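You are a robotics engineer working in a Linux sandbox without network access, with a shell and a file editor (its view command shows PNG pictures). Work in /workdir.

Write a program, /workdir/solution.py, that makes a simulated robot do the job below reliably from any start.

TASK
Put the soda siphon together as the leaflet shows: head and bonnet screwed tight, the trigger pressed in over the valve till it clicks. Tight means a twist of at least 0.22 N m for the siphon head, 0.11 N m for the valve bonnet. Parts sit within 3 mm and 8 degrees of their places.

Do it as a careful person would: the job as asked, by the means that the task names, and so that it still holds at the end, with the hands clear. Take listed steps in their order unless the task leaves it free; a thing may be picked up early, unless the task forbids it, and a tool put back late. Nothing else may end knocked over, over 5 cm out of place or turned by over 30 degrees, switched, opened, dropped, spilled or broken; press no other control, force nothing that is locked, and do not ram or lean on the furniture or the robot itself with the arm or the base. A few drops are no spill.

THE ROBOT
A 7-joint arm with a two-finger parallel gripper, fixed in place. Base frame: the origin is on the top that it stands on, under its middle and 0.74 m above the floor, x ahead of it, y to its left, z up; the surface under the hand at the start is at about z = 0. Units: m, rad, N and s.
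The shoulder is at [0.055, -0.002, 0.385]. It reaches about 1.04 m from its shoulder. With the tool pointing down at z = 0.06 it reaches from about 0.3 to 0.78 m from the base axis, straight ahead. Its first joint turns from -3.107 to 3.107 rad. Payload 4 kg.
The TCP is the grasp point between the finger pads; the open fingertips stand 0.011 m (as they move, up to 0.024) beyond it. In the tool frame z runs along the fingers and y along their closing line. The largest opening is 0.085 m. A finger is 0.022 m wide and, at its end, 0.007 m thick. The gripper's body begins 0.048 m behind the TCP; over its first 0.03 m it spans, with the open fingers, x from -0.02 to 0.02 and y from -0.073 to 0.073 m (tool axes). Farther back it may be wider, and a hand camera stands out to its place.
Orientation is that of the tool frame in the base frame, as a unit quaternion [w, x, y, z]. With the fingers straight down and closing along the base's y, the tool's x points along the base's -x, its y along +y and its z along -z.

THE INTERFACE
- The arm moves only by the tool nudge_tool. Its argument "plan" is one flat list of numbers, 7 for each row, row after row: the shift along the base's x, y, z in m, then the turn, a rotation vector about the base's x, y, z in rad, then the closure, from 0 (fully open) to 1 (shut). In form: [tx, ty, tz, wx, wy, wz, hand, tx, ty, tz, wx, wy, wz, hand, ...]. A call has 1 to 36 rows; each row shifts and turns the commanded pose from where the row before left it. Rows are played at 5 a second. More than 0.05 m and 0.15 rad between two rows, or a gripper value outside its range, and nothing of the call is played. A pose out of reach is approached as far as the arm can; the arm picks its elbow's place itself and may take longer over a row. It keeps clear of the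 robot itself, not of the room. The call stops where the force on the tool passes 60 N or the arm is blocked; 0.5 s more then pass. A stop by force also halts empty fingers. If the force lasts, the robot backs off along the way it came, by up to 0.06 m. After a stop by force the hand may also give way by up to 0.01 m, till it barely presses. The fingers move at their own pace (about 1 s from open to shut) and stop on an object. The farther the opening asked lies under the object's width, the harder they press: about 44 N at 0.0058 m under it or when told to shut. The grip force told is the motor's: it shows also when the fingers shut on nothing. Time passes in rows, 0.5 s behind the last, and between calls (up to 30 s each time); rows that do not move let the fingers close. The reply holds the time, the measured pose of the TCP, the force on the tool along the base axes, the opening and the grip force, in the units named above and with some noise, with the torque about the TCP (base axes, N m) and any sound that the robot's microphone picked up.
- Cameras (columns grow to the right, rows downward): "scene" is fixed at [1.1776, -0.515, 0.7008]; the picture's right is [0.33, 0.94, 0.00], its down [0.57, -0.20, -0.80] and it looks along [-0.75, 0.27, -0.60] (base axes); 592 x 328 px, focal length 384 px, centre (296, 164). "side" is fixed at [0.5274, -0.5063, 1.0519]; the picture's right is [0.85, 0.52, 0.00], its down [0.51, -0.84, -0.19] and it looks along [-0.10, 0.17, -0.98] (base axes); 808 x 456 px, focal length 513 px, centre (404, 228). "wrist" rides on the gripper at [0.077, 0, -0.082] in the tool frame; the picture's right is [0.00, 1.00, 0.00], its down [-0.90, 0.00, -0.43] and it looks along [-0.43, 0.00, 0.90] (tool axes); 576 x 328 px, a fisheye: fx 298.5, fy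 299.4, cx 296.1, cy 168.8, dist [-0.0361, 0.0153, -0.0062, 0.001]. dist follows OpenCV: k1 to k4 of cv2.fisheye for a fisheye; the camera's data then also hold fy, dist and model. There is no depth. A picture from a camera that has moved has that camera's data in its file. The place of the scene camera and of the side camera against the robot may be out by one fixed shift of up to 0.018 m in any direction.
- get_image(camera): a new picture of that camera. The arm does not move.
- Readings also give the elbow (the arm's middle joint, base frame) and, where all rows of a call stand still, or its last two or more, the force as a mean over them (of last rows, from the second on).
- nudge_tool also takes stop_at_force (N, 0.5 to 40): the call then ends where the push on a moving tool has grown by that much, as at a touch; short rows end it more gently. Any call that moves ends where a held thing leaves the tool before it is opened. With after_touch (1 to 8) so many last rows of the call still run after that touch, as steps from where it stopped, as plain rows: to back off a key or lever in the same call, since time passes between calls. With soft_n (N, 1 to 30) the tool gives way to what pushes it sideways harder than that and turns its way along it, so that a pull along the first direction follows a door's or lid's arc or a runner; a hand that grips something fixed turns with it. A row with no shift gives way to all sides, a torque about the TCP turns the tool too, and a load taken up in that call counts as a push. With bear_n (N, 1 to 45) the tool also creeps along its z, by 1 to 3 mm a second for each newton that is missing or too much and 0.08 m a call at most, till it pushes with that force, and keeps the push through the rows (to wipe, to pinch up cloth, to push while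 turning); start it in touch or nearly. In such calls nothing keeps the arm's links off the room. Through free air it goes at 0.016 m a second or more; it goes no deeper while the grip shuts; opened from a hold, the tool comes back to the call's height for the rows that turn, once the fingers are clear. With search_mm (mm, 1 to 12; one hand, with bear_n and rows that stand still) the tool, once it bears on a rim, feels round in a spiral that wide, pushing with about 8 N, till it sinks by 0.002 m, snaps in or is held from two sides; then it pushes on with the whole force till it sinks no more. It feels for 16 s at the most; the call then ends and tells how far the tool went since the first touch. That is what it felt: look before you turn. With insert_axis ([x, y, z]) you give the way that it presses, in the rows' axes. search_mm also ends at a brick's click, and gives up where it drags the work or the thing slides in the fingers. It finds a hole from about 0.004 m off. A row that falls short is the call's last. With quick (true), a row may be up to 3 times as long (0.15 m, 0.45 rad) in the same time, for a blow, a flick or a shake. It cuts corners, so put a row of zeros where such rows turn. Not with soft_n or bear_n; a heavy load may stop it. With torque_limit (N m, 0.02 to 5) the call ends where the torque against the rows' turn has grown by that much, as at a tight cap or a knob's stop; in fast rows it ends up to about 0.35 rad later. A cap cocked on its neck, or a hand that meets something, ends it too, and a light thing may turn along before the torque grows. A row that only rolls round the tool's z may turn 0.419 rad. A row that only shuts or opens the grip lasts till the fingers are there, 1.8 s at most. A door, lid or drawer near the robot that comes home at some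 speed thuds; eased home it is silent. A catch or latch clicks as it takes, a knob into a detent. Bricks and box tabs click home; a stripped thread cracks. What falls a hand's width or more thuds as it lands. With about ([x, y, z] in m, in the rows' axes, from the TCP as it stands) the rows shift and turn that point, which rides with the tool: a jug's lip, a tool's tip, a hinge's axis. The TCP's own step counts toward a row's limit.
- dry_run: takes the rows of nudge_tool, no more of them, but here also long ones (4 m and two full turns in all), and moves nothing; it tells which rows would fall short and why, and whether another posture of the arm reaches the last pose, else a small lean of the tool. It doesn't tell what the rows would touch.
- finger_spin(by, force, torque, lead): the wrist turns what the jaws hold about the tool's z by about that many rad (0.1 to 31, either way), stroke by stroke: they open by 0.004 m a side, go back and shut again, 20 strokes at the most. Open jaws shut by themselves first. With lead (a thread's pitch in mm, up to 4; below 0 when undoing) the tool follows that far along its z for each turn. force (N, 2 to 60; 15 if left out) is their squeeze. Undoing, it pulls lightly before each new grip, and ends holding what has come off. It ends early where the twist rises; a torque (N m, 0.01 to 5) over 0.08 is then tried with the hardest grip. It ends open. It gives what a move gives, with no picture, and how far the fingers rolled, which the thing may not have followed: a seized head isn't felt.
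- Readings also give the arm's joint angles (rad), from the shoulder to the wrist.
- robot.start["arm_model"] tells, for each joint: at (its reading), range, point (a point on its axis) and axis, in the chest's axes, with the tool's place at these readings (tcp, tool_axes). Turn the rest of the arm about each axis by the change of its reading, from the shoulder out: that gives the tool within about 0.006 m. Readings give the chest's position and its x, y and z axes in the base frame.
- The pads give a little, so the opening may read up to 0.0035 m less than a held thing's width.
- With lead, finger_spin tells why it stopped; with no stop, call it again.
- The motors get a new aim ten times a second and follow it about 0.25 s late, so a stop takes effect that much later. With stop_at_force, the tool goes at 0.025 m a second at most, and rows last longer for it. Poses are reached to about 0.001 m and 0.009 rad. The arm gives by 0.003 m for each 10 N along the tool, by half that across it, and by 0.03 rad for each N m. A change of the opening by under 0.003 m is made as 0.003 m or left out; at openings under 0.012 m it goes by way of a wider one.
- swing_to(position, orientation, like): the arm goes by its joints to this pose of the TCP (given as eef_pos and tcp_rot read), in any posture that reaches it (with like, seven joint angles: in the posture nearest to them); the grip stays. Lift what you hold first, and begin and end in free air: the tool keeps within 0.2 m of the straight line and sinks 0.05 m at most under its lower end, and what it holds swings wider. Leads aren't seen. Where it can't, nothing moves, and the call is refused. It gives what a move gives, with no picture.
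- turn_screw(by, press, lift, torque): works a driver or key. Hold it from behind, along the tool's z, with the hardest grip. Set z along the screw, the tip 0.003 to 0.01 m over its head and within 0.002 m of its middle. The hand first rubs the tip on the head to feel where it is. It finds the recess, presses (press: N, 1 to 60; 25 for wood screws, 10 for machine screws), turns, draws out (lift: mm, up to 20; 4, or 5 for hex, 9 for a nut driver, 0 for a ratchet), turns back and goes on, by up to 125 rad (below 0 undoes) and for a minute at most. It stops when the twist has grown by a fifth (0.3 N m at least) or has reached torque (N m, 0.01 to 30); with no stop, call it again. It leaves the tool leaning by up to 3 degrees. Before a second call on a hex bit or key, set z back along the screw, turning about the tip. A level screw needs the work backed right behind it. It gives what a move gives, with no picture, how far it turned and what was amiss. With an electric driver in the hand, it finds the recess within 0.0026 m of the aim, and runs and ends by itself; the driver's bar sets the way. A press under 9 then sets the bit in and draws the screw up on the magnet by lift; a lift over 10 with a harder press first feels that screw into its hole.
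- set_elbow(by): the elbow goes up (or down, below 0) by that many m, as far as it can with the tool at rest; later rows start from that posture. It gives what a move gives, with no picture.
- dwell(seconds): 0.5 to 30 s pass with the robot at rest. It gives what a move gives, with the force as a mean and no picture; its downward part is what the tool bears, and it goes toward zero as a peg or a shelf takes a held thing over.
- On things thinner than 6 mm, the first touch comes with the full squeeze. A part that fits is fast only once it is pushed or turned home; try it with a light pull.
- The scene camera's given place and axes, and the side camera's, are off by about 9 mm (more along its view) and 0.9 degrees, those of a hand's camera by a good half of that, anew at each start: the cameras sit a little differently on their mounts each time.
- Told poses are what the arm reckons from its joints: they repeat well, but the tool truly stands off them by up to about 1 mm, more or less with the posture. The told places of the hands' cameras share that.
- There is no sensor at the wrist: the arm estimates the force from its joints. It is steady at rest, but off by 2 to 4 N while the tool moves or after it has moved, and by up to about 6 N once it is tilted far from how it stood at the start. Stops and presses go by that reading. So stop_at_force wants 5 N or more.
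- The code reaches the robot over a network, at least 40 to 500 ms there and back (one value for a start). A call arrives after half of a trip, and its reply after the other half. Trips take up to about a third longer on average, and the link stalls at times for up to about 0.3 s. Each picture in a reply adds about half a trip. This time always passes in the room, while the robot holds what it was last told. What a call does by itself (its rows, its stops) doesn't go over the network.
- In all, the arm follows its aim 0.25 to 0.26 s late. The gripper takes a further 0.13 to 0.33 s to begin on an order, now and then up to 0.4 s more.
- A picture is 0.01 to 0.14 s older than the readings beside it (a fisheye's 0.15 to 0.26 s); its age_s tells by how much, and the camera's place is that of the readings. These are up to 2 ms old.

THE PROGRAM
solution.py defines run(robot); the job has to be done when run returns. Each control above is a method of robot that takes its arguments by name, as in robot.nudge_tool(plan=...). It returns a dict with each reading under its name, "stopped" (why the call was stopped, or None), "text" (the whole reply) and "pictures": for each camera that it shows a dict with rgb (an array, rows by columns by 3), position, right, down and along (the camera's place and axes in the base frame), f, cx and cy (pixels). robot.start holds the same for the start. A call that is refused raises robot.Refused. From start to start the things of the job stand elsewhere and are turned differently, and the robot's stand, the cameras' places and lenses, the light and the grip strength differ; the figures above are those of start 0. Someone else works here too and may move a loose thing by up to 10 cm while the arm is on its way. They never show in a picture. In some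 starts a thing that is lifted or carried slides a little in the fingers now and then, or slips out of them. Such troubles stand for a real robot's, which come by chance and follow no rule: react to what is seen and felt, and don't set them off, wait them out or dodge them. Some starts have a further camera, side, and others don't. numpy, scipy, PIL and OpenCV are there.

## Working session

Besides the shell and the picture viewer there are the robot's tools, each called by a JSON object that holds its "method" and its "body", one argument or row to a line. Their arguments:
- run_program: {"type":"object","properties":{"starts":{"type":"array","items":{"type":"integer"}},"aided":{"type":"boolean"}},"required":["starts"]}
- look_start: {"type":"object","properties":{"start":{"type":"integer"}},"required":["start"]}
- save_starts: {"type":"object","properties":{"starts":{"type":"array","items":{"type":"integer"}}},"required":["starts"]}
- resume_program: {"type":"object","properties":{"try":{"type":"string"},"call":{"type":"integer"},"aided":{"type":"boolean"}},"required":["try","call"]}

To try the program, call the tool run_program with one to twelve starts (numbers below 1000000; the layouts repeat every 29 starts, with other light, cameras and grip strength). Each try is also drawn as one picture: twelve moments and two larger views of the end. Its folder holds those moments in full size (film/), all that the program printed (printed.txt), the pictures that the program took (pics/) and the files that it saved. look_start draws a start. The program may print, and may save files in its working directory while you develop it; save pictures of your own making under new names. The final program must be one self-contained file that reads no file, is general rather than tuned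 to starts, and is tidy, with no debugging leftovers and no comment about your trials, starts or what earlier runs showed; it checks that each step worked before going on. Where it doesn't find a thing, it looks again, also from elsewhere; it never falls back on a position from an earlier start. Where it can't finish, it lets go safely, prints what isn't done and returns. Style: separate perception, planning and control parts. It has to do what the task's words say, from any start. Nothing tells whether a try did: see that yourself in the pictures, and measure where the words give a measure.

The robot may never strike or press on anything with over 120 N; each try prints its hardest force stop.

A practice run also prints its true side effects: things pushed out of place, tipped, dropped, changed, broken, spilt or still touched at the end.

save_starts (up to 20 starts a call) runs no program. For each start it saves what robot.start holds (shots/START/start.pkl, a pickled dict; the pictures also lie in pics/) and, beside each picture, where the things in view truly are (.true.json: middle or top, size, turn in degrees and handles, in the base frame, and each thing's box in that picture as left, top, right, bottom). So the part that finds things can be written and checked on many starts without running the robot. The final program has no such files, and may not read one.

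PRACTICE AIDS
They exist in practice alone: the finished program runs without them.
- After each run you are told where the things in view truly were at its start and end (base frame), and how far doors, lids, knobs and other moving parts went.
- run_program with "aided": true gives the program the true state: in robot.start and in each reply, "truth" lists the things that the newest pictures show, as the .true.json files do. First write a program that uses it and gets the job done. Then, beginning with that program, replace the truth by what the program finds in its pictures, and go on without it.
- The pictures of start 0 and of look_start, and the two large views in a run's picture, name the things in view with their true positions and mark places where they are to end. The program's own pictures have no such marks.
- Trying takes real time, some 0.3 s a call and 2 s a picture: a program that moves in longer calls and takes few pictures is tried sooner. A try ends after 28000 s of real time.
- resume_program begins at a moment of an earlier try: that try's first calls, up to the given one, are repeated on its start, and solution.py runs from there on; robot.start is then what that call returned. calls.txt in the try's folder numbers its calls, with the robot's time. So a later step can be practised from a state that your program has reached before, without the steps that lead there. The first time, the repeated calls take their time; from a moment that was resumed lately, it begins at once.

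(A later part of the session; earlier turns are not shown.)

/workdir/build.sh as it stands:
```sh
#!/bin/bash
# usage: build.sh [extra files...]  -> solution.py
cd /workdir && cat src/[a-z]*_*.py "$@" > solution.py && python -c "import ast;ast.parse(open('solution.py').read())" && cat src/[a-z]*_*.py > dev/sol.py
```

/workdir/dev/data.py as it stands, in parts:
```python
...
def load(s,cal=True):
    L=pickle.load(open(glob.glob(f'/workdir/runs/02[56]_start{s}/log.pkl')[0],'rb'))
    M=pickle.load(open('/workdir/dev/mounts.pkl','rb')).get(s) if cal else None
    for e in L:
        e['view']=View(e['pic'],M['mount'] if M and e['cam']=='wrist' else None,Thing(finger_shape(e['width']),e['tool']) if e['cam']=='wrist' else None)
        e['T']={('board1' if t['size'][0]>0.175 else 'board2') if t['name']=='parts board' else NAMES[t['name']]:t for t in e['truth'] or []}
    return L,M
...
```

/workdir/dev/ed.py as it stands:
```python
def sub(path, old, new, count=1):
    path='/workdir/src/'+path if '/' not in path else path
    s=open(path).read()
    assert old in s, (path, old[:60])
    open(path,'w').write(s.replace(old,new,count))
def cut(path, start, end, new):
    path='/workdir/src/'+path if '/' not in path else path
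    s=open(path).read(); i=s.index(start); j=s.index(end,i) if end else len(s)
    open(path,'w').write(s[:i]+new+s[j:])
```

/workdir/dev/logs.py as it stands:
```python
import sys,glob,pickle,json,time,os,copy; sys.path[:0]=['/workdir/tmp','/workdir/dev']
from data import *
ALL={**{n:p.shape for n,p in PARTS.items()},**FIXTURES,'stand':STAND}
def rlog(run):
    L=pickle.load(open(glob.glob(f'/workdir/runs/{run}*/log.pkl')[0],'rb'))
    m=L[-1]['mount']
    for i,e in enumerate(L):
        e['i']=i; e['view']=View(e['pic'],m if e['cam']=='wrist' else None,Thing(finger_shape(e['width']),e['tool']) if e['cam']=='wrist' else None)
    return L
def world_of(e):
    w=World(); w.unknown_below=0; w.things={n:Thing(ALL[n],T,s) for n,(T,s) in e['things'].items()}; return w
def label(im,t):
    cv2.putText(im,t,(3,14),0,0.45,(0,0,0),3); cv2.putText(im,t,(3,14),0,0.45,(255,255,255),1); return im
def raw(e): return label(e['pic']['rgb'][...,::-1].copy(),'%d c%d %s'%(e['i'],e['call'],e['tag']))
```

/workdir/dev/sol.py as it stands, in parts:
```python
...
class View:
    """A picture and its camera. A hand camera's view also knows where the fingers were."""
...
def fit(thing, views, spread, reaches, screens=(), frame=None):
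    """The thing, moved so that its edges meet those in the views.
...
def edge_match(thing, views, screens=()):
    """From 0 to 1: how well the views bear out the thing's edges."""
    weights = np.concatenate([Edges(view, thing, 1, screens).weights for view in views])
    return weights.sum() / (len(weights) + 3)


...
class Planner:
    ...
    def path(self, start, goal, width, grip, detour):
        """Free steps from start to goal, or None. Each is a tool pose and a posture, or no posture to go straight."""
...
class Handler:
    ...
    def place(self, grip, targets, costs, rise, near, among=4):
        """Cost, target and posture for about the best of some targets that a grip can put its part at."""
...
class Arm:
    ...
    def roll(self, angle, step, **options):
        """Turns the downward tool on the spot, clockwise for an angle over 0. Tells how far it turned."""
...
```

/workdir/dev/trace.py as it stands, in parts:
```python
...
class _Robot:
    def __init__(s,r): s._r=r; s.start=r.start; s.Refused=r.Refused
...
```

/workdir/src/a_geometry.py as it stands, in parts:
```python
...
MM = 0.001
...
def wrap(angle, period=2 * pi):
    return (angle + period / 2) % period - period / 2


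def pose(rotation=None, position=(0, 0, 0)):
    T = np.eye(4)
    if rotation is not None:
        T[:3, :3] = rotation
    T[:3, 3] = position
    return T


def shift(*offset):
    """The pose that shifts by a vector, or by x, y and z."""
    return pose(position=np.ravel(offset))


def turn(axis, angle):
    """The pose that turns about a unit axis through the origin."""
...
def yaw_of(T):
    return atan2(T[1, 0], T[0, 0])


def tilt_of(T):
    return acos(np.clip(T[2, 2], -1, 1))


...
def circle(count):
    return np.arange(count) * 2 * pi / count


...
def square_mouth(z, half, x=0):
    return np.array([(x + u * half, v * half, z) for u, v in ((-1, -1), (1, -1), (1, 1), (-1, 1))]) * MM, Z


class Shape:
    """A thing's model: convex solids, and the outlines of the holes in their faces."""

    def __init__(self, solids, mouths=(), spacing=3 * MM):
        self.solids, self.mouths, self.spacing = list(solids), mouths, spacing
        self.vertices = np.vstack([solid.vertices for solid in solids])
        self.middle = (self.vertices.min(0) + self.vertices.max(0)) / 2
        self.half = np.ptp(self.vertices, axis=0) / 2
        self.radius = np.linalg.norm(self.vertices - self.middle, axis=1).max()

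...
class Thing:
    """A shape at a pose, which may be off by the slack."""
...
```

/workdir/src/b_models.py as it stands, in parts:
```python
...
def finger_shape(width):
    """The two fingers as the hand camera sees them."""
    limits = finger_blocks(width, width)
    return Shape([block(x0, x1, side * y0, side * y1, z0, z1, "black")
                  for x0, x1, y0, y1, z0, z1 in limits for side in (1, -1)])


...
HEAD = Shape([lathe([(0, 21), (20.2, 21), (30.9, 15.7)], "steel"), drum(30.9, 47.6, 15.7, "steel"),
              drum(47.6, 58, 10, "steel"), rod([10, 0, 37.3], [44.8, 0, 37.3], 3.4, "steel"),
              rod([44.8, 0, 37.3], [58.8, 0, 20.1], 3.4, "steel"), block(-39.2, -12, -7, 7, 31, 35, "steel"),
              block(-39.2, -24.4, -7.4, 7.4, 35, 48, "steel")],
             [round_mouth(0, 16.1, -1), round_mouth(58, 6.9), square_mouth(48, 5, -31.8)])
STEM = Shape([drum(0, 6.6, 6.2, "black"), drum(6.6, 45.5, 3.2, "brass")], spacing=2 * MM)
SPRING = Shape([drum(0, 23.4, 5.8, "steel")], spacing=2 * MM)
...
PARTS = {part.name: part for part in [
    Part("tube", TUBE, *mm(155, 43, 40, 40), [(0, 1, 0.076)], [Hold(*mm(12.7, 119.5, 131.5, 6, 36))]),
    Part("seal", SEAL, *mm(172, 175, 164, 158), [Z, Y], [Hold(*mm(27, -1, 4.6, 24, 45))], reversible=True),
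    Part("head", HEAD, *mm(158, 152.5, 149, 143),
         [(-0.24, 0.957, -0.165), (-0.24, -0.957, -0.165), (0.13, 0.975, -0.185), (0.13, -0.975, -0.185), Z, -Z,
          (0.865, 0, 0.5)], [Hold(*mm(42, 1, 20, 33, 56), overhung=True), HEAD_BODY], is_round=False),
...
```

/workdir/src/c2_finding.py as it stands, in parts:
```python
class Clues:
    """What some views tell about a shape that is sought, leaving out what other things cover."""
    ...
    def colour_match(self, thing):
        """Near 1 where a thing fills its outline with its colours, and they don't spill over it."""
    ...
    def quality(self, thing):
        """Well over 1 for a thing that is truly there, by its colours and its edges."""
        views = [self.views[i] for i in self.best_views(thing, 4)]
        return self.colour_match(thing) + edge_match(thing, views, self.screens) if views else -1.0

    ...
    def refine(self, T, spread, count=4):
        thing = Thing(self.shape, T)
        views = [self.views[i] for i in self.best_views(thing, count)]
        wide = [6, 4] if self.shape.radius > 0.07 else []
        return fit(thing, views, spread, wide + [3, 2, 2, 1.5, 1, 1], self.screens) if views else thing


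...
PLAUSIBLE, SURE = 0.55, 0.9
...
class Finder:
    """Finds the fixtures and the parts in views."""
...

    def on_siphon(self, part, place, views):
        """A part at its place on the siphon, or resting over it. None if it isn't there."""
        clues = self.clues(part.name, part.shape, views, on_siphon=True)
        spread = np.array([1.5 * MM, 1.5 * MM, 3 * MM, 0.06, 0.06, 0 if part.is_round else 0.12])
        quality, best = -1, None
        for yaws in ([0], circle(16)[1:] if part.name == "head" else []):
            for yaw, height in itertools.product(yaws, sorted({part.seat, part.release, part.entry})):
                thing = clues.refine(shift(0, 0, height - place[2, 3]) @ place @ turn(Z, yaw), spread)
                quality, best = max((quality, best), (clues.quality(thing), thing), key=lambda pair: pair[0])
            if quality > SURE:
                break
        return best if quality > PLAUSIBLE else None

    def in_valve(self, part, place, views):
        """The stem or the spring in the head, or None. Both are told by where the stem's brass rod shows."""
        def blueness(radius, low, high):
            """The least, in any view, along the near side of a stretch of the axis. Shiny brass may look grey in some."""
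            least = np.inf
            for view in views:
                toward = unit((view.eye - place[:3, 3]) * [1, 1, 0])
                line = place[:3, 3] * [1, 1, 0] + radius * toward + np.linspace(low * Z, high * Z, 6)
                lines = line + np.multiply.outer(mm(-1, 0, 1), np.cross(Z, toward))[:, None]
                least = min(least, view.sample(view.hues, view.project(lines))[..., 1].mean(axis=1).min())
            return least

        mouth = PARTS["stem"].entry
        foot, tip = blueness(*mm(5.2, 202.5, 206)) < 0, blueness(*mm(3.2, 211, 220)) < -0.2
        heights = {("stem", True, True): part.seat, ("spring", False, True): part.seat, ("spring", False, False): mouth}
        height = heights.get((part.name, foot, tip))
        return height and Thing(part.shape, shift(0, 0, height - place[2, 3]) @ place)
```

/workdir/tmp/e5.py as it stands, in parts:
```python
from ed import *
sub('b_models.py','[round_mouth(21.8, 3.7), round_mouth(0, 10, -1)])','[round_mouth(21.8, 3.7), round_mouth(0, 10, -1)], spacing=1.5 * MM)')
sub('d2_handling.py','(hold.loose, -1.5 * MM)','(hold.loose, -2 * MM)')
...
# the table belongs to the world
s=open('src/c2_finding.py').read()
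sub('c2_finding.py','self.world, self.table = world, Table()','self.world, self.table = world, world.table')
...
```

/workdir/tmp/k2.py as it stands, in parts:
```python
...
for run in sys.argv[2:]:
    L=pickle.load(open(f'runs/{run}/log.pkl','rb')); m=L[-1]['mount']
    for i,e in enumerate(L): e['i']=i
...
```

```bash
cd /workdir && cp -r src bak/src_031 && PYTHONPATH=dev python - <<'E'
from ed import *
cut('c2_finding.py','    def on_siphon(self, part, place, views):','    def in_valve(','''    def on_siphon(self, part, place, views):
        """A part at its place on the siphon, or resting over it. None if it isn't there."""
        clues = self.clues(part.name, part.shape, views, on_siphon=True)
        spread = np.array([1.5 * MM, 1.5 * MM, 3 * MM, 0.06, 0.06, 0 if part.is_round else 0.12])
        guesses = [shift(0, 0, height - place[2, 3]) @ place for height in {part.seat, part.release, part.entry}]
        if part.name == "head":
            cores = [fit(Thing(HEAD_CORE, T), views, spread, (3, 2, 2, 1.5, 1, 1), clues.screens) for T in guesses]
            things = [self.head_round(max(cores, key=lambda core: edge_match(core, views, clues.screens)), clues)]
        else:
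            things = [clues.refine(T, spread) for T in guesses]
        best = max(things, key=clues.quality)
        return best if clues.quality(best) > PLAUSIBLE else None

    @staticmethod
    def head_round(core, clues):
        """The whole head, turned about its round core so that its spout and socket are where the views have them."""
        poses = np.array([core.pose @ turn(Z, yaw) for yaw in circle(60)])
        qualities = np.array([clues.quality(Thing(HEAD, T)) for T in poses])
        peaks = np.flatnonzero((qualities >= np.roll(qualities, 1)) & (qualities >= np.roll(qualities, -1)))
        spread = np.array([0.5 * MM, 0.5 * MM, 1 * MM, 0.02, 0.02, 0.3])
        heads = [fit(Thing(HEAD, poses[i]), clues.views, spread, (3, 2, 2, 1.5, 1, 1), clues.screens, poses[i])
                 for i in sorted(peaks, key=lambda i: -qualities[i])[:4]]
        return max(heads, key=clues.quality)

''')
sub('b_models.py','''STEM = Shape(''','''HEAD_CORE = Shape(HEAD.solids[:3], HEAD.mouths[:2])
STEM = Shape(''')
sub('b_models.py','''square_mouth(48, 5, -31.8)])''','''square_mouth(48, 5, -31.8)], shine=0.3)''')
sub('a_geometry.py','''    def __init__(self, solids, mouths=(), spacing=3 * MM):
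        self.solids, self.mouths, self.spacing = list(solids), mouths, spacing''','''    def __init__(self, solids, mouths=(), spacing=3 * MM, shine=0.0):
        """The shine tells how far the colours may fall short, because the thing mirrors what is round it."""
        self.solids, self.mouths, self.spacing, self.shine = list(solids), mouths, spacing, shine''')
sub('c2_finding.py','''        return self.colour_match(thing) + edge_match(thing, views, self.screens) if views else -1.0''','''        return self.colour_match(thing) + self.shape.shine + edge_match(thing, views, self.screens) if views else -1.0''')
E
./build.sh dev/trace.py; cat > tmp/k1.py <<'E'
import sys; sys.path[:0]=['dev','tmp']
from logs import *
import itertools
def groups(L,tag):
    g=[]
    for e in L:
        if e['tag']==tag:
            if g and g[-1][-1]['i']==e['i']-1 and len(g[-1])<2: g[-1].append(e)
            else: g.append([e])
    return [x for x in g if len(x)==2]
runs=sys.argv[1:]
part=PARTS['head']
Q=[]
f=Clues.quality
def q(self,t): Q.append(f(self,t)); return Q[-1]
Clues.quality=q
for run in runs:
    L=pickle.load(open(f'runs/{run}/log.pkl','rb')); m=L[-1]['mount']
    for i,e in enumerate(L): e['i']=i
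    for tag in('inspect:seal','inspect:head'):
        for g in groups(L,tag)[:(1 if 'seal' in tag else 4)]:
            views=[View(e['pic'],m,Thing(finger_shape(e['width']),e['tool'])) for e in g]
            w=world_of(g[0]); F=Finder(w); cl=F.clues('head',HEAD,views,True)
            t=g[0]['T'].get('head'); b=w.things['bottle'].pose
            t0=time.time(); th=F.on_siphon(part,shift(*b[:2,3],part.seat),views); dt=time.time()-t0
            qs=np.array(Q[-6:-2])
            print(run,tag[8:],g[0]['call'],qs,'%.1fs'%dt,th and 'e%.2f z%.1f tilt%.1f dyaw %.1f err %s'%(edge_match(th,views,cl.screens),th.pose[2,3]*1000,np.degrees(tilt_of(th.pose)),np.degrees(wrap(yaw_of(th.pose)-radians(t['yaw']))),(th.middle-t['centre'])*1000),flush=True)
E
(OMP_NUM_THREADS=1 python tmp/k1.py $(head -8 tmp/rl.txt) > tmp/o1.txt &  OMP_NUM_THREADS=1 python tmp/k1.py $(tail -8 tmp/rl.txt) > tmp/o2.txt; wait); cat tmp/o1.txt tmp/o2.txt
```

```text
030_start1 seal 76 [-0.22 -0.26 -0.26 -0.28] 1.5s None
030_start1 head 118 [1.2  0.84 0.65 0.61] 1.5s e0.54 z148.9 tilt1.1 dyaw -1.4 err [-0.62 -1.14  0.09]
030_start1 head 184 [1.24 0.87 0.68 0.69] 1.4s e0.58 z142.1 tilt1.0 dyaw -1.5 err [-0.84 -1.68 -0.96]
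030_start10 seal 77 [-0.35 -0.38 -0.39 -0.39] 1.9s None
030_start10 head 111 [1.18 0.91 0.85 0.83] 1.4s e0.51 z148.5 tilt1.0 dyaw 0.9 err [-0.05  0.22 -0.36]
030_start10 head 172 [1.11 0.83 0.69 0.67] 1.3s e0.53 z142.8 tilt1.1 dyaw -1.3 err [-0.24  0.13  0.03]
030_start11 seal 79 [-0.22 -0.24 -0.23 -0.25] 1.5s None
030_start11 head 117 [1.21 0.9  0.86 0.84] 1.4s e0.49 z147.7 tilt0.5 dyaw 1.2 err [ 0.61 -0.08 -1.27]
030_start11 head 174 [1.25 0.78 0.59 0.57] 1.3s e0.49 z142.2 tilt0.6 dyaw 0.5 err [ 0.01 -0.15 -0.74]
030_start12 seal 103 [-0.2  -0.22 -0.22 -0.24] 1.5s None
030_start12 head 150 [1.34 0.91 0.79 0.74] 1.4s e0.54 z148.0 tilt0.6 dyaw 1.8 err [ 0.35 -0.56 -0.92]
030_start12 head 208 [1.26 0.96 0.93 0.82] 1.3s e0.55 z142.0 tilt1.0 dyaw -1.8 err [ 0.72 -0.98 -0.95]
030_start2 seal 79 [-0.19 -0.24 -0.25 -0.28] 1.7s None
030_start2 head 128 [1.35 0.92 0.73 0.73] 1.4s e0.46 z148.7 tilt0.8 dyaw 0.4 err [-0.74  0.35 -0.22]
030_start2 head 177 [1.18 0.73 0.57 0.57] 1.4s e0.49 z142.1 tilt0.9 dyaw 0.9 err [-1.14  0.2  -0.76]
030_start4 seal 84 [-0.36 -0.38 -0.4  -0.41] 1.5s None
030_start4 head 120 [1.17 0.83 0.65 0.64] 1.3s e0.53 z148.0 tilt0.3 dyaw 0.1 err [ 0.4   0.08 -1.02]
030_start4 head 178 [1.22 0.88 0.71 0.68] 1.2s e0.49 z142.3 tilt0.7 dyaw 1.2 err [-0.31  0.04 -0.59]
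030_start7 seal 83 [-0.19 -0.23 -0.22 -0.22] 1.4s None
030_start7 head 218 [-0.13 -0.17 -0.18 -0.18] 1.5s None
030_start7 head 222 [-0.17 -0.18 -0.18 -0.2 ] 1.7s None
030_start9 seal 80 [-0.32 -0.34 -0.34 -0.35] 1.5s None
030_start9 head 119 [1.28 0.8  0.76 0.66] 1.6s e0.48 z147.8 tilt0.7 dyaw 0.9 err [-0.35 -0.55 -1.04]
030_start9 head 176 [1.22 0.88 0.68 0.66] 2.0s e0.48 z142.4 tilt0.9 dyaw 0.9 err [ 0.2  -0.85 -0.42]
031_start13 seal 76 [-0.21 -0.25 -0.25 -0.26] 1.5s None
031_start13 head 121 [1.28 0.8  0.68 0.65] 1.5s e0.52 z148.9 tilt0.8 dyaw 0.8 err [-0.17 -0.41  0.02]
031_start13 head 179 [1.21 0.9  0.89 0.85] 1.3s e0.53 z142.5 tilt0.7 dyaw 0.6 err [-0.12  0.21 -0.4 ]
031_start14 seal 73 [-0.21 -0.25 -0.26 -0.26] 1.4s None
031_start14 head 115 [1.31 0.88 0.86 0.68] 1.6s e0.53 z148.2 tilt0.7 dyaw -0.8 err [ 0.4   0.53 -0.83]
031_start14 head 175 [1.33 0.91 0.64 0.63] 1.3s e0.57 z142.3 tilt1.2 dyaw 1.4 err [-0.67 -0.62 -0.53]
031_start15 seal 75 [-0.23 -0.23 -0.25 -0.25] 1.5s None
031_start15 head 119 [1.37 1.02 0.76 0.73] 1.3s e0.50 z148.0 tilt0.6 dyaw -1.3 err [-0.14 -0.94 -1.01]
031_start15 head 174 [1.16 0.76 0.73 0.62] 1.3s e0.45 z142.3 tilt0.5 dyaw 0.4 err [-0.73 -1.76 -0.63]
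031_start16 seal 105 [-0.16 -0.17 -0.16 -0.17] 1.5s None
031_start16 head 175 [1.25 0.86 0.71 0.62] 1.4s e0.49 z147.7 tilt1.0 dyaw -1.7 err [ 0.12 -0.3  -1.12]
031_start16 head 236 [1.11 0.76 0.65 0.63] 1.4s e0.55 z143.0 tilt1.5 dyaw 0.7 err [-0.84 -0.68  0.16]
031_start17 seal 81 [-0.3  -0.31 -0.31 -0.29] 1.6s None
031_start17 head 124 [1.19 0.82 0.68 0.68] 1.5s e0.44 z148.1 tilt0.6 dyaw -1.5 err [ 0.1   0.6  -0.84]
031_start17 head 184 [1.21 0.75 0.56 0.55] 1.5s e0.47 z141.9 tilt1.0 dyaw 0.0 err [ 0.41 -0.01 -0.94]
031_start17 head 188 [1.39 0.9  0.88 0.77] 1.4s e0.50 z142.1 tilt0.7 dyaw -0.4 err [ 0.55  0.13 -1.01]
031_start18 seal 78 [-0.25 -0.27 -0.28 -0.33] 1.5s None
031_start18 head 120 [0.89 0.71 0.69 0.55] 1.3s e0.47 z148.1 tilt0.9 dyaw -0.4 err [ 0.66  0.55 -0.7 ]
031_start18 head 178 [0.99 0.71 0.7  0.57] 1.4s e0.49 z142.7 tilt1.0 dyaw 0.6 err [ 0.3  -0.61 -0.08]
031_start18 head 182 [1.4  1.   1.   0.73] 1.4s e0.53 z142.1 tilt0.8 dyaw -0.6 err [ 0.19 -0.77 -1.08]
031_start18 head 271 [1.48 1.   0.99 0.74] 1.4s e0.51 z142.2 tilt0.3 dyaw -1.5 err [ 0.28 -0.67 -0.85]
031_start19 seal 85 [-0.18 -0.22 -0.24 -0.27] 1.7s None
031_start19 head 128 [0.84 0.82 0.6  0.59] 1.5s e0.51 z149.7 tilt1.2 dyaw 0.2 err [-0.39  0.27  0.8 ]
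031_start19 head 133 [1.39 1.01 0.77 0.77] 1.3s e0.49 z148.7 tilt0.6 dyaw 2.1 err [-0.72 -0.11 -0.43]
031_start19 head 189 [0.93 0.77 0.57 0.56] 1.3s e0.53 z143.1 tilt1.3 dyaw 0.8 err [-0.48 -0.27  0.33]
031_start19 head 193 [1.09 0.71 0.7  0.55] 1.3s e0.53 z142.5 tilt0.7 dyaw -0.6 err [-0.81  0.37 -0.61]
031_start7 seal 80 [-0.21 -0.23 -0.22 -0.24] 1.4s None
031_start7 head 244 [-0.08 -0.12 -0.13 -0.15] 1.3s None
031_start7 head 248 [-0.2  -0.21 -0.24 -0.24] 1.3s None
```

```bash
cd /workdir && PYTHONPATH=dev python - <<'E'
from ed import *
sub('c2_finding.py','''        return max(heads, key=clues.quality)
''','''        return max(heads, key=lambda head: clues.quality(head) + 0.1 * head.pose[:3, 0] @ core.pose[:3, 0])
''')
E
./build.sh dev/trace.py; grep -h "refit_head" runs/03*/trace.txt | awk '{print $NF}' | tr '\n' ' '; echo; grep -h "confirm q" runs/03*/trace.txt | grep yaw | cut -c1-90 | head -40; cat src/d1_planning.py
```

```text
11/9 5/4 143/143 139/138 156/157 149/151 35/36 31/33 69/69 65/66 143/144 141/139 140/141 143/142 156/158 155/154 176/174 169/169 138/142 134/136 134/133 133/134 123/123 117/119 -153/-153 -156/-154 
[100 243s] confirm q1.39 err[ 0.3 -0.9  0.6] tilt 99/100 yaw 71/71
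[404 1067s] confirm q1.25 err[ 0.7 -1.8  0.5] tilt 70/69 yaw 151/151
[432 1115s] confirm q1.55 err[-0.5 -1.2 -0.5] tilt 90/90 yaw 136/136
[91 217s] confirm q1.21 err[-1.1  0.   0.6] tilt 99/100 yaw -31/-32
[295 761s] confirm q1.52 err[ 1.  -0.2 -0.5] tilt 90/90 yaw 160/160
[102 253s] confirm q1.05 err[ 0.  -0.4  0.6] tilt 99/100 yaw -23/-24
[309 834s] confirm q1.41 err[ 0.8  2.  -0.5] tilt 90/90 yaw -110/-111
[132 328s] confirm q1.07 err[ 0.7 -0.1  0.6] tilt 99/100 yaw 45/45
[327 845s] confirm q1.47 err[-0.7  0.6 -0.5] tilt 90/90 yaw -13/-13
[352 894s] confirm q1.45 err[-0.5 -1.4 -0.5] tilt 90/90 yaw 45/45
[108 229s] confirm q1.24 err[-0.2  0.7  0.6] tilt 99/100 yaw -132/-132
[297 716s] confirm q1.46 err[-0.7 -0.5 -0.5] tilt 90/90 yaw 80/79
[102 251s] confirm q1.19 err[ 0.4 -0.2  0.6] tilt 99/100 yaw 65/65
[296 790s] confirm q1.60 err[ 1.1 -1.  -0.5] tilt 90/90 yaw 141/140
[326 850s] confirm q1.57 err[-1.2  0.8 -0.5] tilt 90/90 yaw 0/0
[101 250s] confirm q1.16 err[1.1 1.2 0.6] tilt 99/100 yaw 114/114
[104 241s] confirm q1.05 err[-1.3 -0.6  0.6] tilt 99/100 yaw -66/-66
[300 754s] confirm q1.42 err[ 0.1 -1.7 -0.5] tilt 90/90 yaw 123/123
[103 227s] confirm q1.04 err[-0.1  0.2  0.6] tilt 99/100 yaw -107/-106
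[300 770s] confirm q1.44 err[-0.2  1.2 -0.5] tilt 90/90 yaw -92/-92
[97 210s] confirm q1.23 err[0.9 0.1 0.6] tilt 99/100 yaw 84/84
[294 748s] confirm q1.34 err[ 0.3  0.8 -0.5] tilt 85/86 yaw -173/-173
[103 241s] confirm q1.01 err[-0.1  0.7  0.6] tilt 99/100 yaw 160/160
[325 832s] confirm q1.46 err[ 0.3  0.2 -0.5] tilt 90/90 yaw -166/-166
[356 892s] confirm q1.34 err[-0.7  1.5 -0.5] tilt 90/90 yaw -90/-90
[134 314s] confirm q1.22 err[-1.8  0.9  0.6] tilt 99/100 yaw -67/-67
[155 352s] confirm q1.23 err[-2.6  0.2  0.6] tilt 99/100 yaw -66/-66
[382 931s] confirm q1.45 err[-1.8 -0.4 -1.4] tilt 76/76 yaw 2/2
[411 990s] confirm q1.58 err[-1.5 -0.9 -0.5] tilt 90/90 yaw 45/45
[106 237s] confirm q1.12 err[-1.   0.9  0.6] tilt 99/100 yaw -13/-14
[102 217s] confirm q1.23 err[0.1 0.3 0.6] tilt 99/100 yaw 58/58
[410 1038s] confirm q1.41 err[-1.3  0.9 -0.5] tilt 90/90 yaw -56/-56
[110 277s] confirm q0.81 err[-0.9  0.5  0.6] tilt 99/100 yaw -165/-165
[459 1223s] confirm q1.47 err[ 0.2 -0.1 -0.5] tilt 90/90 yaw 143/143
[109 272s] confirm q1.12 err[1.5 1.4 0.6] tilt 99/100 yaw 114/114


# ----------------------------------------------------------------------------------------------
# Planning
# ----------------------------------------------------------------------------------------------

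class Kinematics:
    """The arm's joints: forward from the robot's own model, inverse from a plain 7-joint arm."""

    SHOULDER = np.array([0.06, 0.0, 0.385])
    UPPER_ARM, FOREARM, HAND = 0.4208, 0.3143, 0.3095
    SWIVELS = (0.0, 0.35, -0.35, 0.7, -0.7)
    SPARE = np.array([0.15, 0.15, 0.15, 0.07, 0.15, 0.12, 0.15])

    def __init__(self, start):
        model = start["arm_model"]
        chest = pose(np.transpose(start["chest axes"]), start["chest position"])
        self.zero, self.limits = np.array(model["at"]), np.array(model["range"])
        self.points = apply(chest, model["point"])
        self.axes = unit(np.array(model["axis"]) @ chest[:3, :3].T)
        self.tool = chest @ pose(np.transpose(model["tool_axes"]), model["tcp"])

    def forward(self, q):
        """The tool's pose, and a point on each joint's axis and that axis."""
        T, points, axes = np.eye(4), np.empty((7, 3)), np.empty((7, 3))
        for i, (point, axis) in enumerate(zip(self.points, self.axes)):
            points[i], axes[i] = apply(T, point), T[:3, :3] @ axis
            joint = turn(axis, q[i] - self.zero[i])
            joint[:3, 3] = point - joint[:3, :3] @ point
            T = T @ joint
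        return T @ self.tool, points, axes

    def solve(self, T, q):
        """The joints near q that bring the tool to a pose, or as near to it as they can."""
        low, high = self.limits[:, 0] + self.SPARE / 2, self.limits[:, 1] - self.SPARE / 2
        low[3] = 0.3
        for _ in range(25):
            now, points, axes = self.forward(q)
            error = np.r_[T[:3, 3] - now[:3, 3], 0.3 * rotvec_between(now, T)]
            if np.abs(error).max() < 0.5 * MM:
                break
            J = np.vstack([np.cross(axes, now[:3, 3] - points).T, 0.3 * axes.T])
            step = J.T @ np.linalg.solve(J @ J.T + 4e-4 * np.eye(6), error)
            q = np.clip(q + step * min(1, 0.3 / np.abs(step).max()), low, high)
        return q

    def wrist(self, T):
        """Where each of these tool poses needs the wrist, seen from the shoulder."""
        return T[..., :3, 3] - self.HAND * T[..., :3, 2] - self.SHOULDER

    def in_reach(self, T):
        wrist = self.wrist(T)
        span = np.linalg.norm(wrist, axis=-1)
        return (span > 0.266) & (span < 0.722) & (np.hypot(wrist[..., 0], wrist[..., 1]) > 0.13)

    def postures(self, T):
        """Elbow-up joint angles for a tool pose, by the elbow's swivel and the wrist's flip."""
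        if not self.in_reach(T):
            return {}
        wrist = self.wrist(T)
        span = np.linalg.norm(wrist)
        line = wrist / span
        up = unit(Z - line[2] * line)
        along = (self.UPPER_ARM ** 2 - self.FOREARM ** 2 + span ** 2) / (2 * span)
        found = {}
        for swivel in self.SWIVELS:
            elbow = along * line + sqrt(self.UPPER_ARM ** 2 - along ** 2) * apply(turn(line, swivel), up)
            q1, q2 = atan2(elbow[1], elbow[0]), acos(elbow[2] / self.UPPER_ARM)
            upper = turn(Z, q1) @ turn(Y, q2)
            forearm = (wrist - elbow) @ upper[:3, :3]
            q3, q4 = -atan2(forearm[1], forearm[0]), acos(np.clip(forearm[2] / self.FOREARM, -1, 1))
            W = (upper @ turn(Z, -q3) @ turn(Y, q4)).T @ T @ turn(Z, pi)
            q5, q6, q7 = -atan2(W[1, 2], W[0, 2]), acos(np.clip(W[2, 2], -1, 1)), -atan2(W[2, 1], -W[2, 0])
            for flip, hand in enumerate([(q5, q6, q7), (wrap(q5 + pi), -q6, wrap(q7 + pi))]):
                q = np.array([q1, q2, q3, q4, *hand])
                if abs(q3) < 1.6 and np.all(np.minimum(q - self.limits[:, 0], self.limits[:, 1] - q) > self.SPARE):
                    found[swivel, flip] = q
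        return found

    @staticmethod
    def strain(q):
        """How awkward a posture is: elbow swung out, forearm rolled, arm straight or folded, wrist straight."""
        return 0.5 * abs(q[2]) + 0.25 * abs(q[4]) + 2 * max(0, 0.6 - q[3], q[3] - 2.3) + 3 * max(0, 0.35 - abs(q[5]))


def box_gap(points, middles, halves, enough):
    """The least gap, up to enough, between some points and some boxes; negative where a point is inside."""
    x, y, z = points.T
    for (mx, my, mz), (hx, hy, hz) in zip(middles, halves):
        dx, dy, dz = np.abs(x - mx) - hx, np.abs(y - my) - hy, np.abs(z - mz) - hz
        widest = np.maximum(np.maximum(dx, dy), dz)
        least = widest.min()
        if 0 < least < enough:
            near = widest < enough
            least = sqrt((np.maximum([dx[near], dy[near], dz[near]], 0) ** 2).sum(axis=0).min())
        enough = min(enough, least)
    return enough


class World:
    """What is known to stand where."""

    def __init__(self):
        self.things = {"stand": Thing(STAND, np.eye(4), 8 * MM)}
        self.table, self.wall = Table(), None
        self.unknown_below = 0.3

    def box_clearance(self, T, middles, halves, skip=(), enough=0.06):
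        """The least gap between some boxes, given in the frame T, and the things and the wall."""
        back, least = inverse(T), enough
        extent = np.linalg.norm(np.abs(middles) + halves, axis=1).max() + enough
        for name, thing in self.things.items():
            if name in skip or np.linalg.norm(thing.middle - T[:3, 3]) > thing.shape.radius + extent:
                continue
            local = back @ thing.pose
            rough = np.linalg.norm(np.maximum(np.abs(apply(local, thing.shape.middle) - middles) - halves, 0), axis=1)
            near = rough - thing.shape.radius - thing.slack < least
            if near.any():
                points = apply(local, thing.shape.points)
                least = box_gap(points, middles[near], halves[near], least + thing.slack) - thing.slack
        if self.wall is not None:
            normal, offset = self.wall
            least = min(least, offset - (apply(T, middles) @ normal + halves @ np.abs(normal @ T[:3, :3])).max())
        return least

    def hand_clearance(self, T, narrow, wide=None, skip=()):
        """The least gap round the hand at a tool pose. Only the fingertips may graze the table."""
        middles, halves = hand_boxes(narrow, wide or narrow)
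        heights = apply(T, middles)[:, 2] - halves @ np.abs(T[2, :3]) - self.unknown_below
        heights[-len(HAND_BODY):] -= 6 * MM
        return min(heights.min(), self.box_clearance(T, middles, halves, skip))

    def part_clearance(self, part, T):
        """The least gap round a part at a pose."""
        shape = part.shape
        return min(shape.lowest(T), self.box_clearance(T, shape.middle[None], shape.half[None], (part.name,)))

    def arm_clearance(self, joints):
        """The least gap round the forearm, from the points on the joints' axes."""
        elbow, wrist = joints[3], joints[5]
        forearm = pose(axes_along(wrist - elbow), (elbow + wrist) / 2)
        half = np.array([[0.05, 0.05, np.linalg.norm(wrist - elbow) / 2 + 0.05]])
        return min(wrist[2] - 0.07, self.box_clearance(forearm, np.zeros((1, 3)), half, skip=("stand",)))

    def blocks_view(self, eye, target, skip=()):
        return any(thing.hides(target[None], eye)[0] for name, thing in self.things.items() if name not in skip)


class Planner:
    """Finds postures, ways through free air and places to look from."""

    MARGIN, CRUISE = 15 * MM, 0.12
    JOINT_WEIGHTS = np.array([1, 1, 0.7, 0.7, 0.5, 0.5, 0.25])

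    def __init__(self, kinematics, world):
        self.kinematics, self.world = kinematics, world
        self.random = np.random.default_rng(0)

    def effort(self, q, other):
        return float(np.abs(q - other) @ self.JOINT_WEIGHTS)

    def posture(self, poses, near):
        """Cost and joints of the best posture for the first pose from which the others are reached."""
        choices = [self.kinematics.postures(T) for T in poses]
        ranked = []
        for key, q in choices[0].items():
            if all(key in other and np.abs(other[key] - q).max() < 1.0 for other in choices[1:]):
                strain = max(self.kinematics.strain(choice[key]) for choice in choices)
                ranked.append((strain + 0.2 * self.effort(q, near), key))
        for cost, key in sorted(ranked):
            if all(self.world.arm_clearance(self.kinematics.forward(choice[key])[1]) > self.MARGIN
                   for choice in (choices[0], choices[-1])):
                return cost, choices[0][key]
        return None

    def tool_clearance(self, T, width, grip):
        """The least gap round the hand and what it holds."""
        gap = self.world.hand_clearance(T, width)
        return min(gap, self.world.part_clearance(grip.part, T @ inverse(grip.tool))) if grip else gap

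    def clearance(self, q, width, grip):
        T, joints, _ = self.kinematics.forward(q)
        return min(self.tool_clearance(T, width, grip), self.world.arm_clearance(joints))

    def is_free(self, a, b, width, grip, ends):
        """Whether the straight way between two postures keeps its margin; less will do near the ends."""
        reach = np.abs(b - a) @ [0.8, 0.8, 0.5, 0.6, 0.35, 0.35, 0.12] + 1e-9
        t = 0.0
        while t <= 1:
            q = a + t * (b - a)
            gap = self.clearance(q, width, grip)
            if gap < min([self.MARGIN] + [room - 2 * MM + 0.03 * self.effort(q, end) for end, room in ends]):
                return False
            t += max(gap, 10 * MM) / reach
        return True

    def raised(self, q, height, aside=(0, 0)):
        """The posture that has the tool at a height, if it is lower."""
        T = self.kinematics.forward(q)[0]
        return self.kinematics.solve(shift(*aside, height - T[2, 3]) @ T, q) if height > T[2, 3] + 0.01 else q

    def halfway(self, a, b):
        """A posture between two others that has the tool on the straight line."""
        A, B, T = (self.kinematics.forward(q)[0] for q in (a, b, (a + b) / 2))
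        return self.kinematics.solve(pose(T[:3, :3], (A + B)[:3, 3] / 2), (a + b) / 2)

    def exposure(self, way):
        """How far a way carries a part high up or near the table's edge, whence it could fall to the floor."""
        total = 0
        for a, b in zip(way, way[1:]):
            places = [self.kinematics.forward(a + t * (b - a))[0][:3, 3] for t in (0.15, 0.5, 0.85)]
            odds = [np.exp(-max(0, self.world.table.depth(place)) / (0.4 * abs(place[2]) + 0.02)) for place in places]
            total += (np.mean(odds) + 0.05) * (self.effort(a, b) + 0.1)
        return total

    def ways(self, start, goal, carrying, detour):
        """Lists of postures from start to goal, the better ones first."""
        heights = [] if detour else np.arange(self.CRUISE, 0.6, 0.05)
        ups, downs = ([self.raised(q, height) for height in heights] for q in (start, goal))
        if carrying:
            ups, downs = ({id(q): q for q in postures}.values() for postures in (ups, downs))
            yield from sorted(([start, up, *via, down, goal] for up, down in itertools.product(ups, downs)
                               for via in ([], [self.halfway(up, down)])), key=self.exposure)
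        else:
            yield from ([start, up, down, goal] for up, down in zip(ups, downs))
        for spread in (0.04, 0.07, 0.1, 0.13):
            yield from sorted((self.roundabout(start, goal, spread) for _ in range(50)), key=self.exposure)

    def roundabout(self, start, goal, spread):
        """A way that leaves the direct one at random, by about this much."""
        up, down = (self.raised(q, self.random.uniform(self.CRUISE, 0.45), self.random.normal(0, spread, 2))
                    for q in (start, goal))
        via = (up + down) / 2 + self.random.normal(0, 3 * spread, 7) - [0, 2 * spread, 0, 0, 0, 0, 0]
        return [start, up, np.clip(via, *(self.kinematics.limits + [0.2, -0.2]).T), down, goal]

    def path(self, start, goal, width, grip, detour):
        """Free steps from start to goal, or None. Each is a tool pose and a posture, or no posture to go straight."""
        ends = [(q, self.clearance(q, width, grip)) for q in (start, goal)]

        @cache
        def steps(a, b, upright):
            a, b, forward = np.array(a), np.array(b), self.kinematics.forward
            if self.is_free(a, b, width, grip, ends):
                return [(forward(q)[0], q) for q in self.swings(a, b)]
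            if upright and self.is_line_free(forward(a)[0], forward(b)[0], width, grip):
                return [(forward(b)[0], None)]
            return None

        for way in self.ways(start, goal, grip is not None, detour):
            legs = [(tuple(way[i]), tuple(way[i + 1]), i in (0, len(way) - 2)) for i in range(len(way) - 1)]
            if all(steps(*leg) is not None for leg in legs):
                return [step for leg in legs for step in steps(*leg)]
        return None

    def is_line_free(self, A, B, width, grip):
        """Whether the hand may go straight from one pose to another."""
        poses = [shift(t * (B - A)[:3, 3]) @ turned(A, t * rotvec_between(A, B)) for t in np.linspace(0, 1, 30)]
        gaps = [self.tool_clearance(T, width, grip) for T in poses]
        return self.kinematics.in_reach(np.array(poses)).all() and min(gaps) > min(self.MARGIN, gaps[0], gaps[-1]) - 2 * MM

    def swings(self, a, b):
        """The way from one posture to another, cut into steps whose tool paths are nearly straight."""
        if np.abs(b - a).max() < 0.005:
            return []
        line = np.array([self.kinematics.forward(a + t * (b - a))[0][:3, 3] for t in np.linspace(0, 1, 7)])
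        straight = (segment_distance(line, line[0], line[-1]).max() < 0.05
                    and line[:, 2].min() > min(line[0, 2], line[-1, 2]) - 0.02)
        if straight and np.abs(b - a)[:6].max() < 1.2 and abs(b[6] - a[6]) < 2.6:
            return [b]
        return self.swings(a, (a + b) / 2) + self.swings((a + b) / 2, b)

    def viewpoints(self, target, gap, slants, near, width, others=(), skip=()):
        """Tool poses and postures, best first, from which the hand camera sees a point above the fingers.

        Directions unlike the others (unit vectors from the point to earlier viewpoints) are preferred.
        """
        ranked = []
        for slant, azimuth, roll in itertools.product(slants, circle(12), circle(8)):
            toward_eye = sin(slant) * heading(azimuth) + cos(slant) * Z
            eye = target + gap * toward_eye
            camera = pose(axes_along(-toward_eye, heading(azimuth + pi / 2)), eye) @ turn(Z, roll) @ turn(X, -0.14)
            T = camera @ inverse(HAND_CAMERA)
            if T[2, 2] < -0.55 and self.kinematics.in_reach(T):
                alike = max([toward_eye @ other for other in others], default=0)
                cost = 1 + T[2, 2] + 12 * max(0, alike - 0.72) + 0.5 * abs(slant - slants[0])
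                postures = self.kinematics.postures(T).values()
                moves = [self.kinematics.strain(q) + 0.3 * self.effort(q, near) for q in postures]
                if moves:
                    ranked.append((cost + min(moves), len(ranked), T, eye))
        for _, _, T, eye in sorted(ranked):
            if self.world.hand_clearance(T, width) > 2 * self.MARGIN and not self.world.blocks_view(eye, target, skip):
                found = self.posture([T], near)
                if found:
                    yield T, found[1]
```

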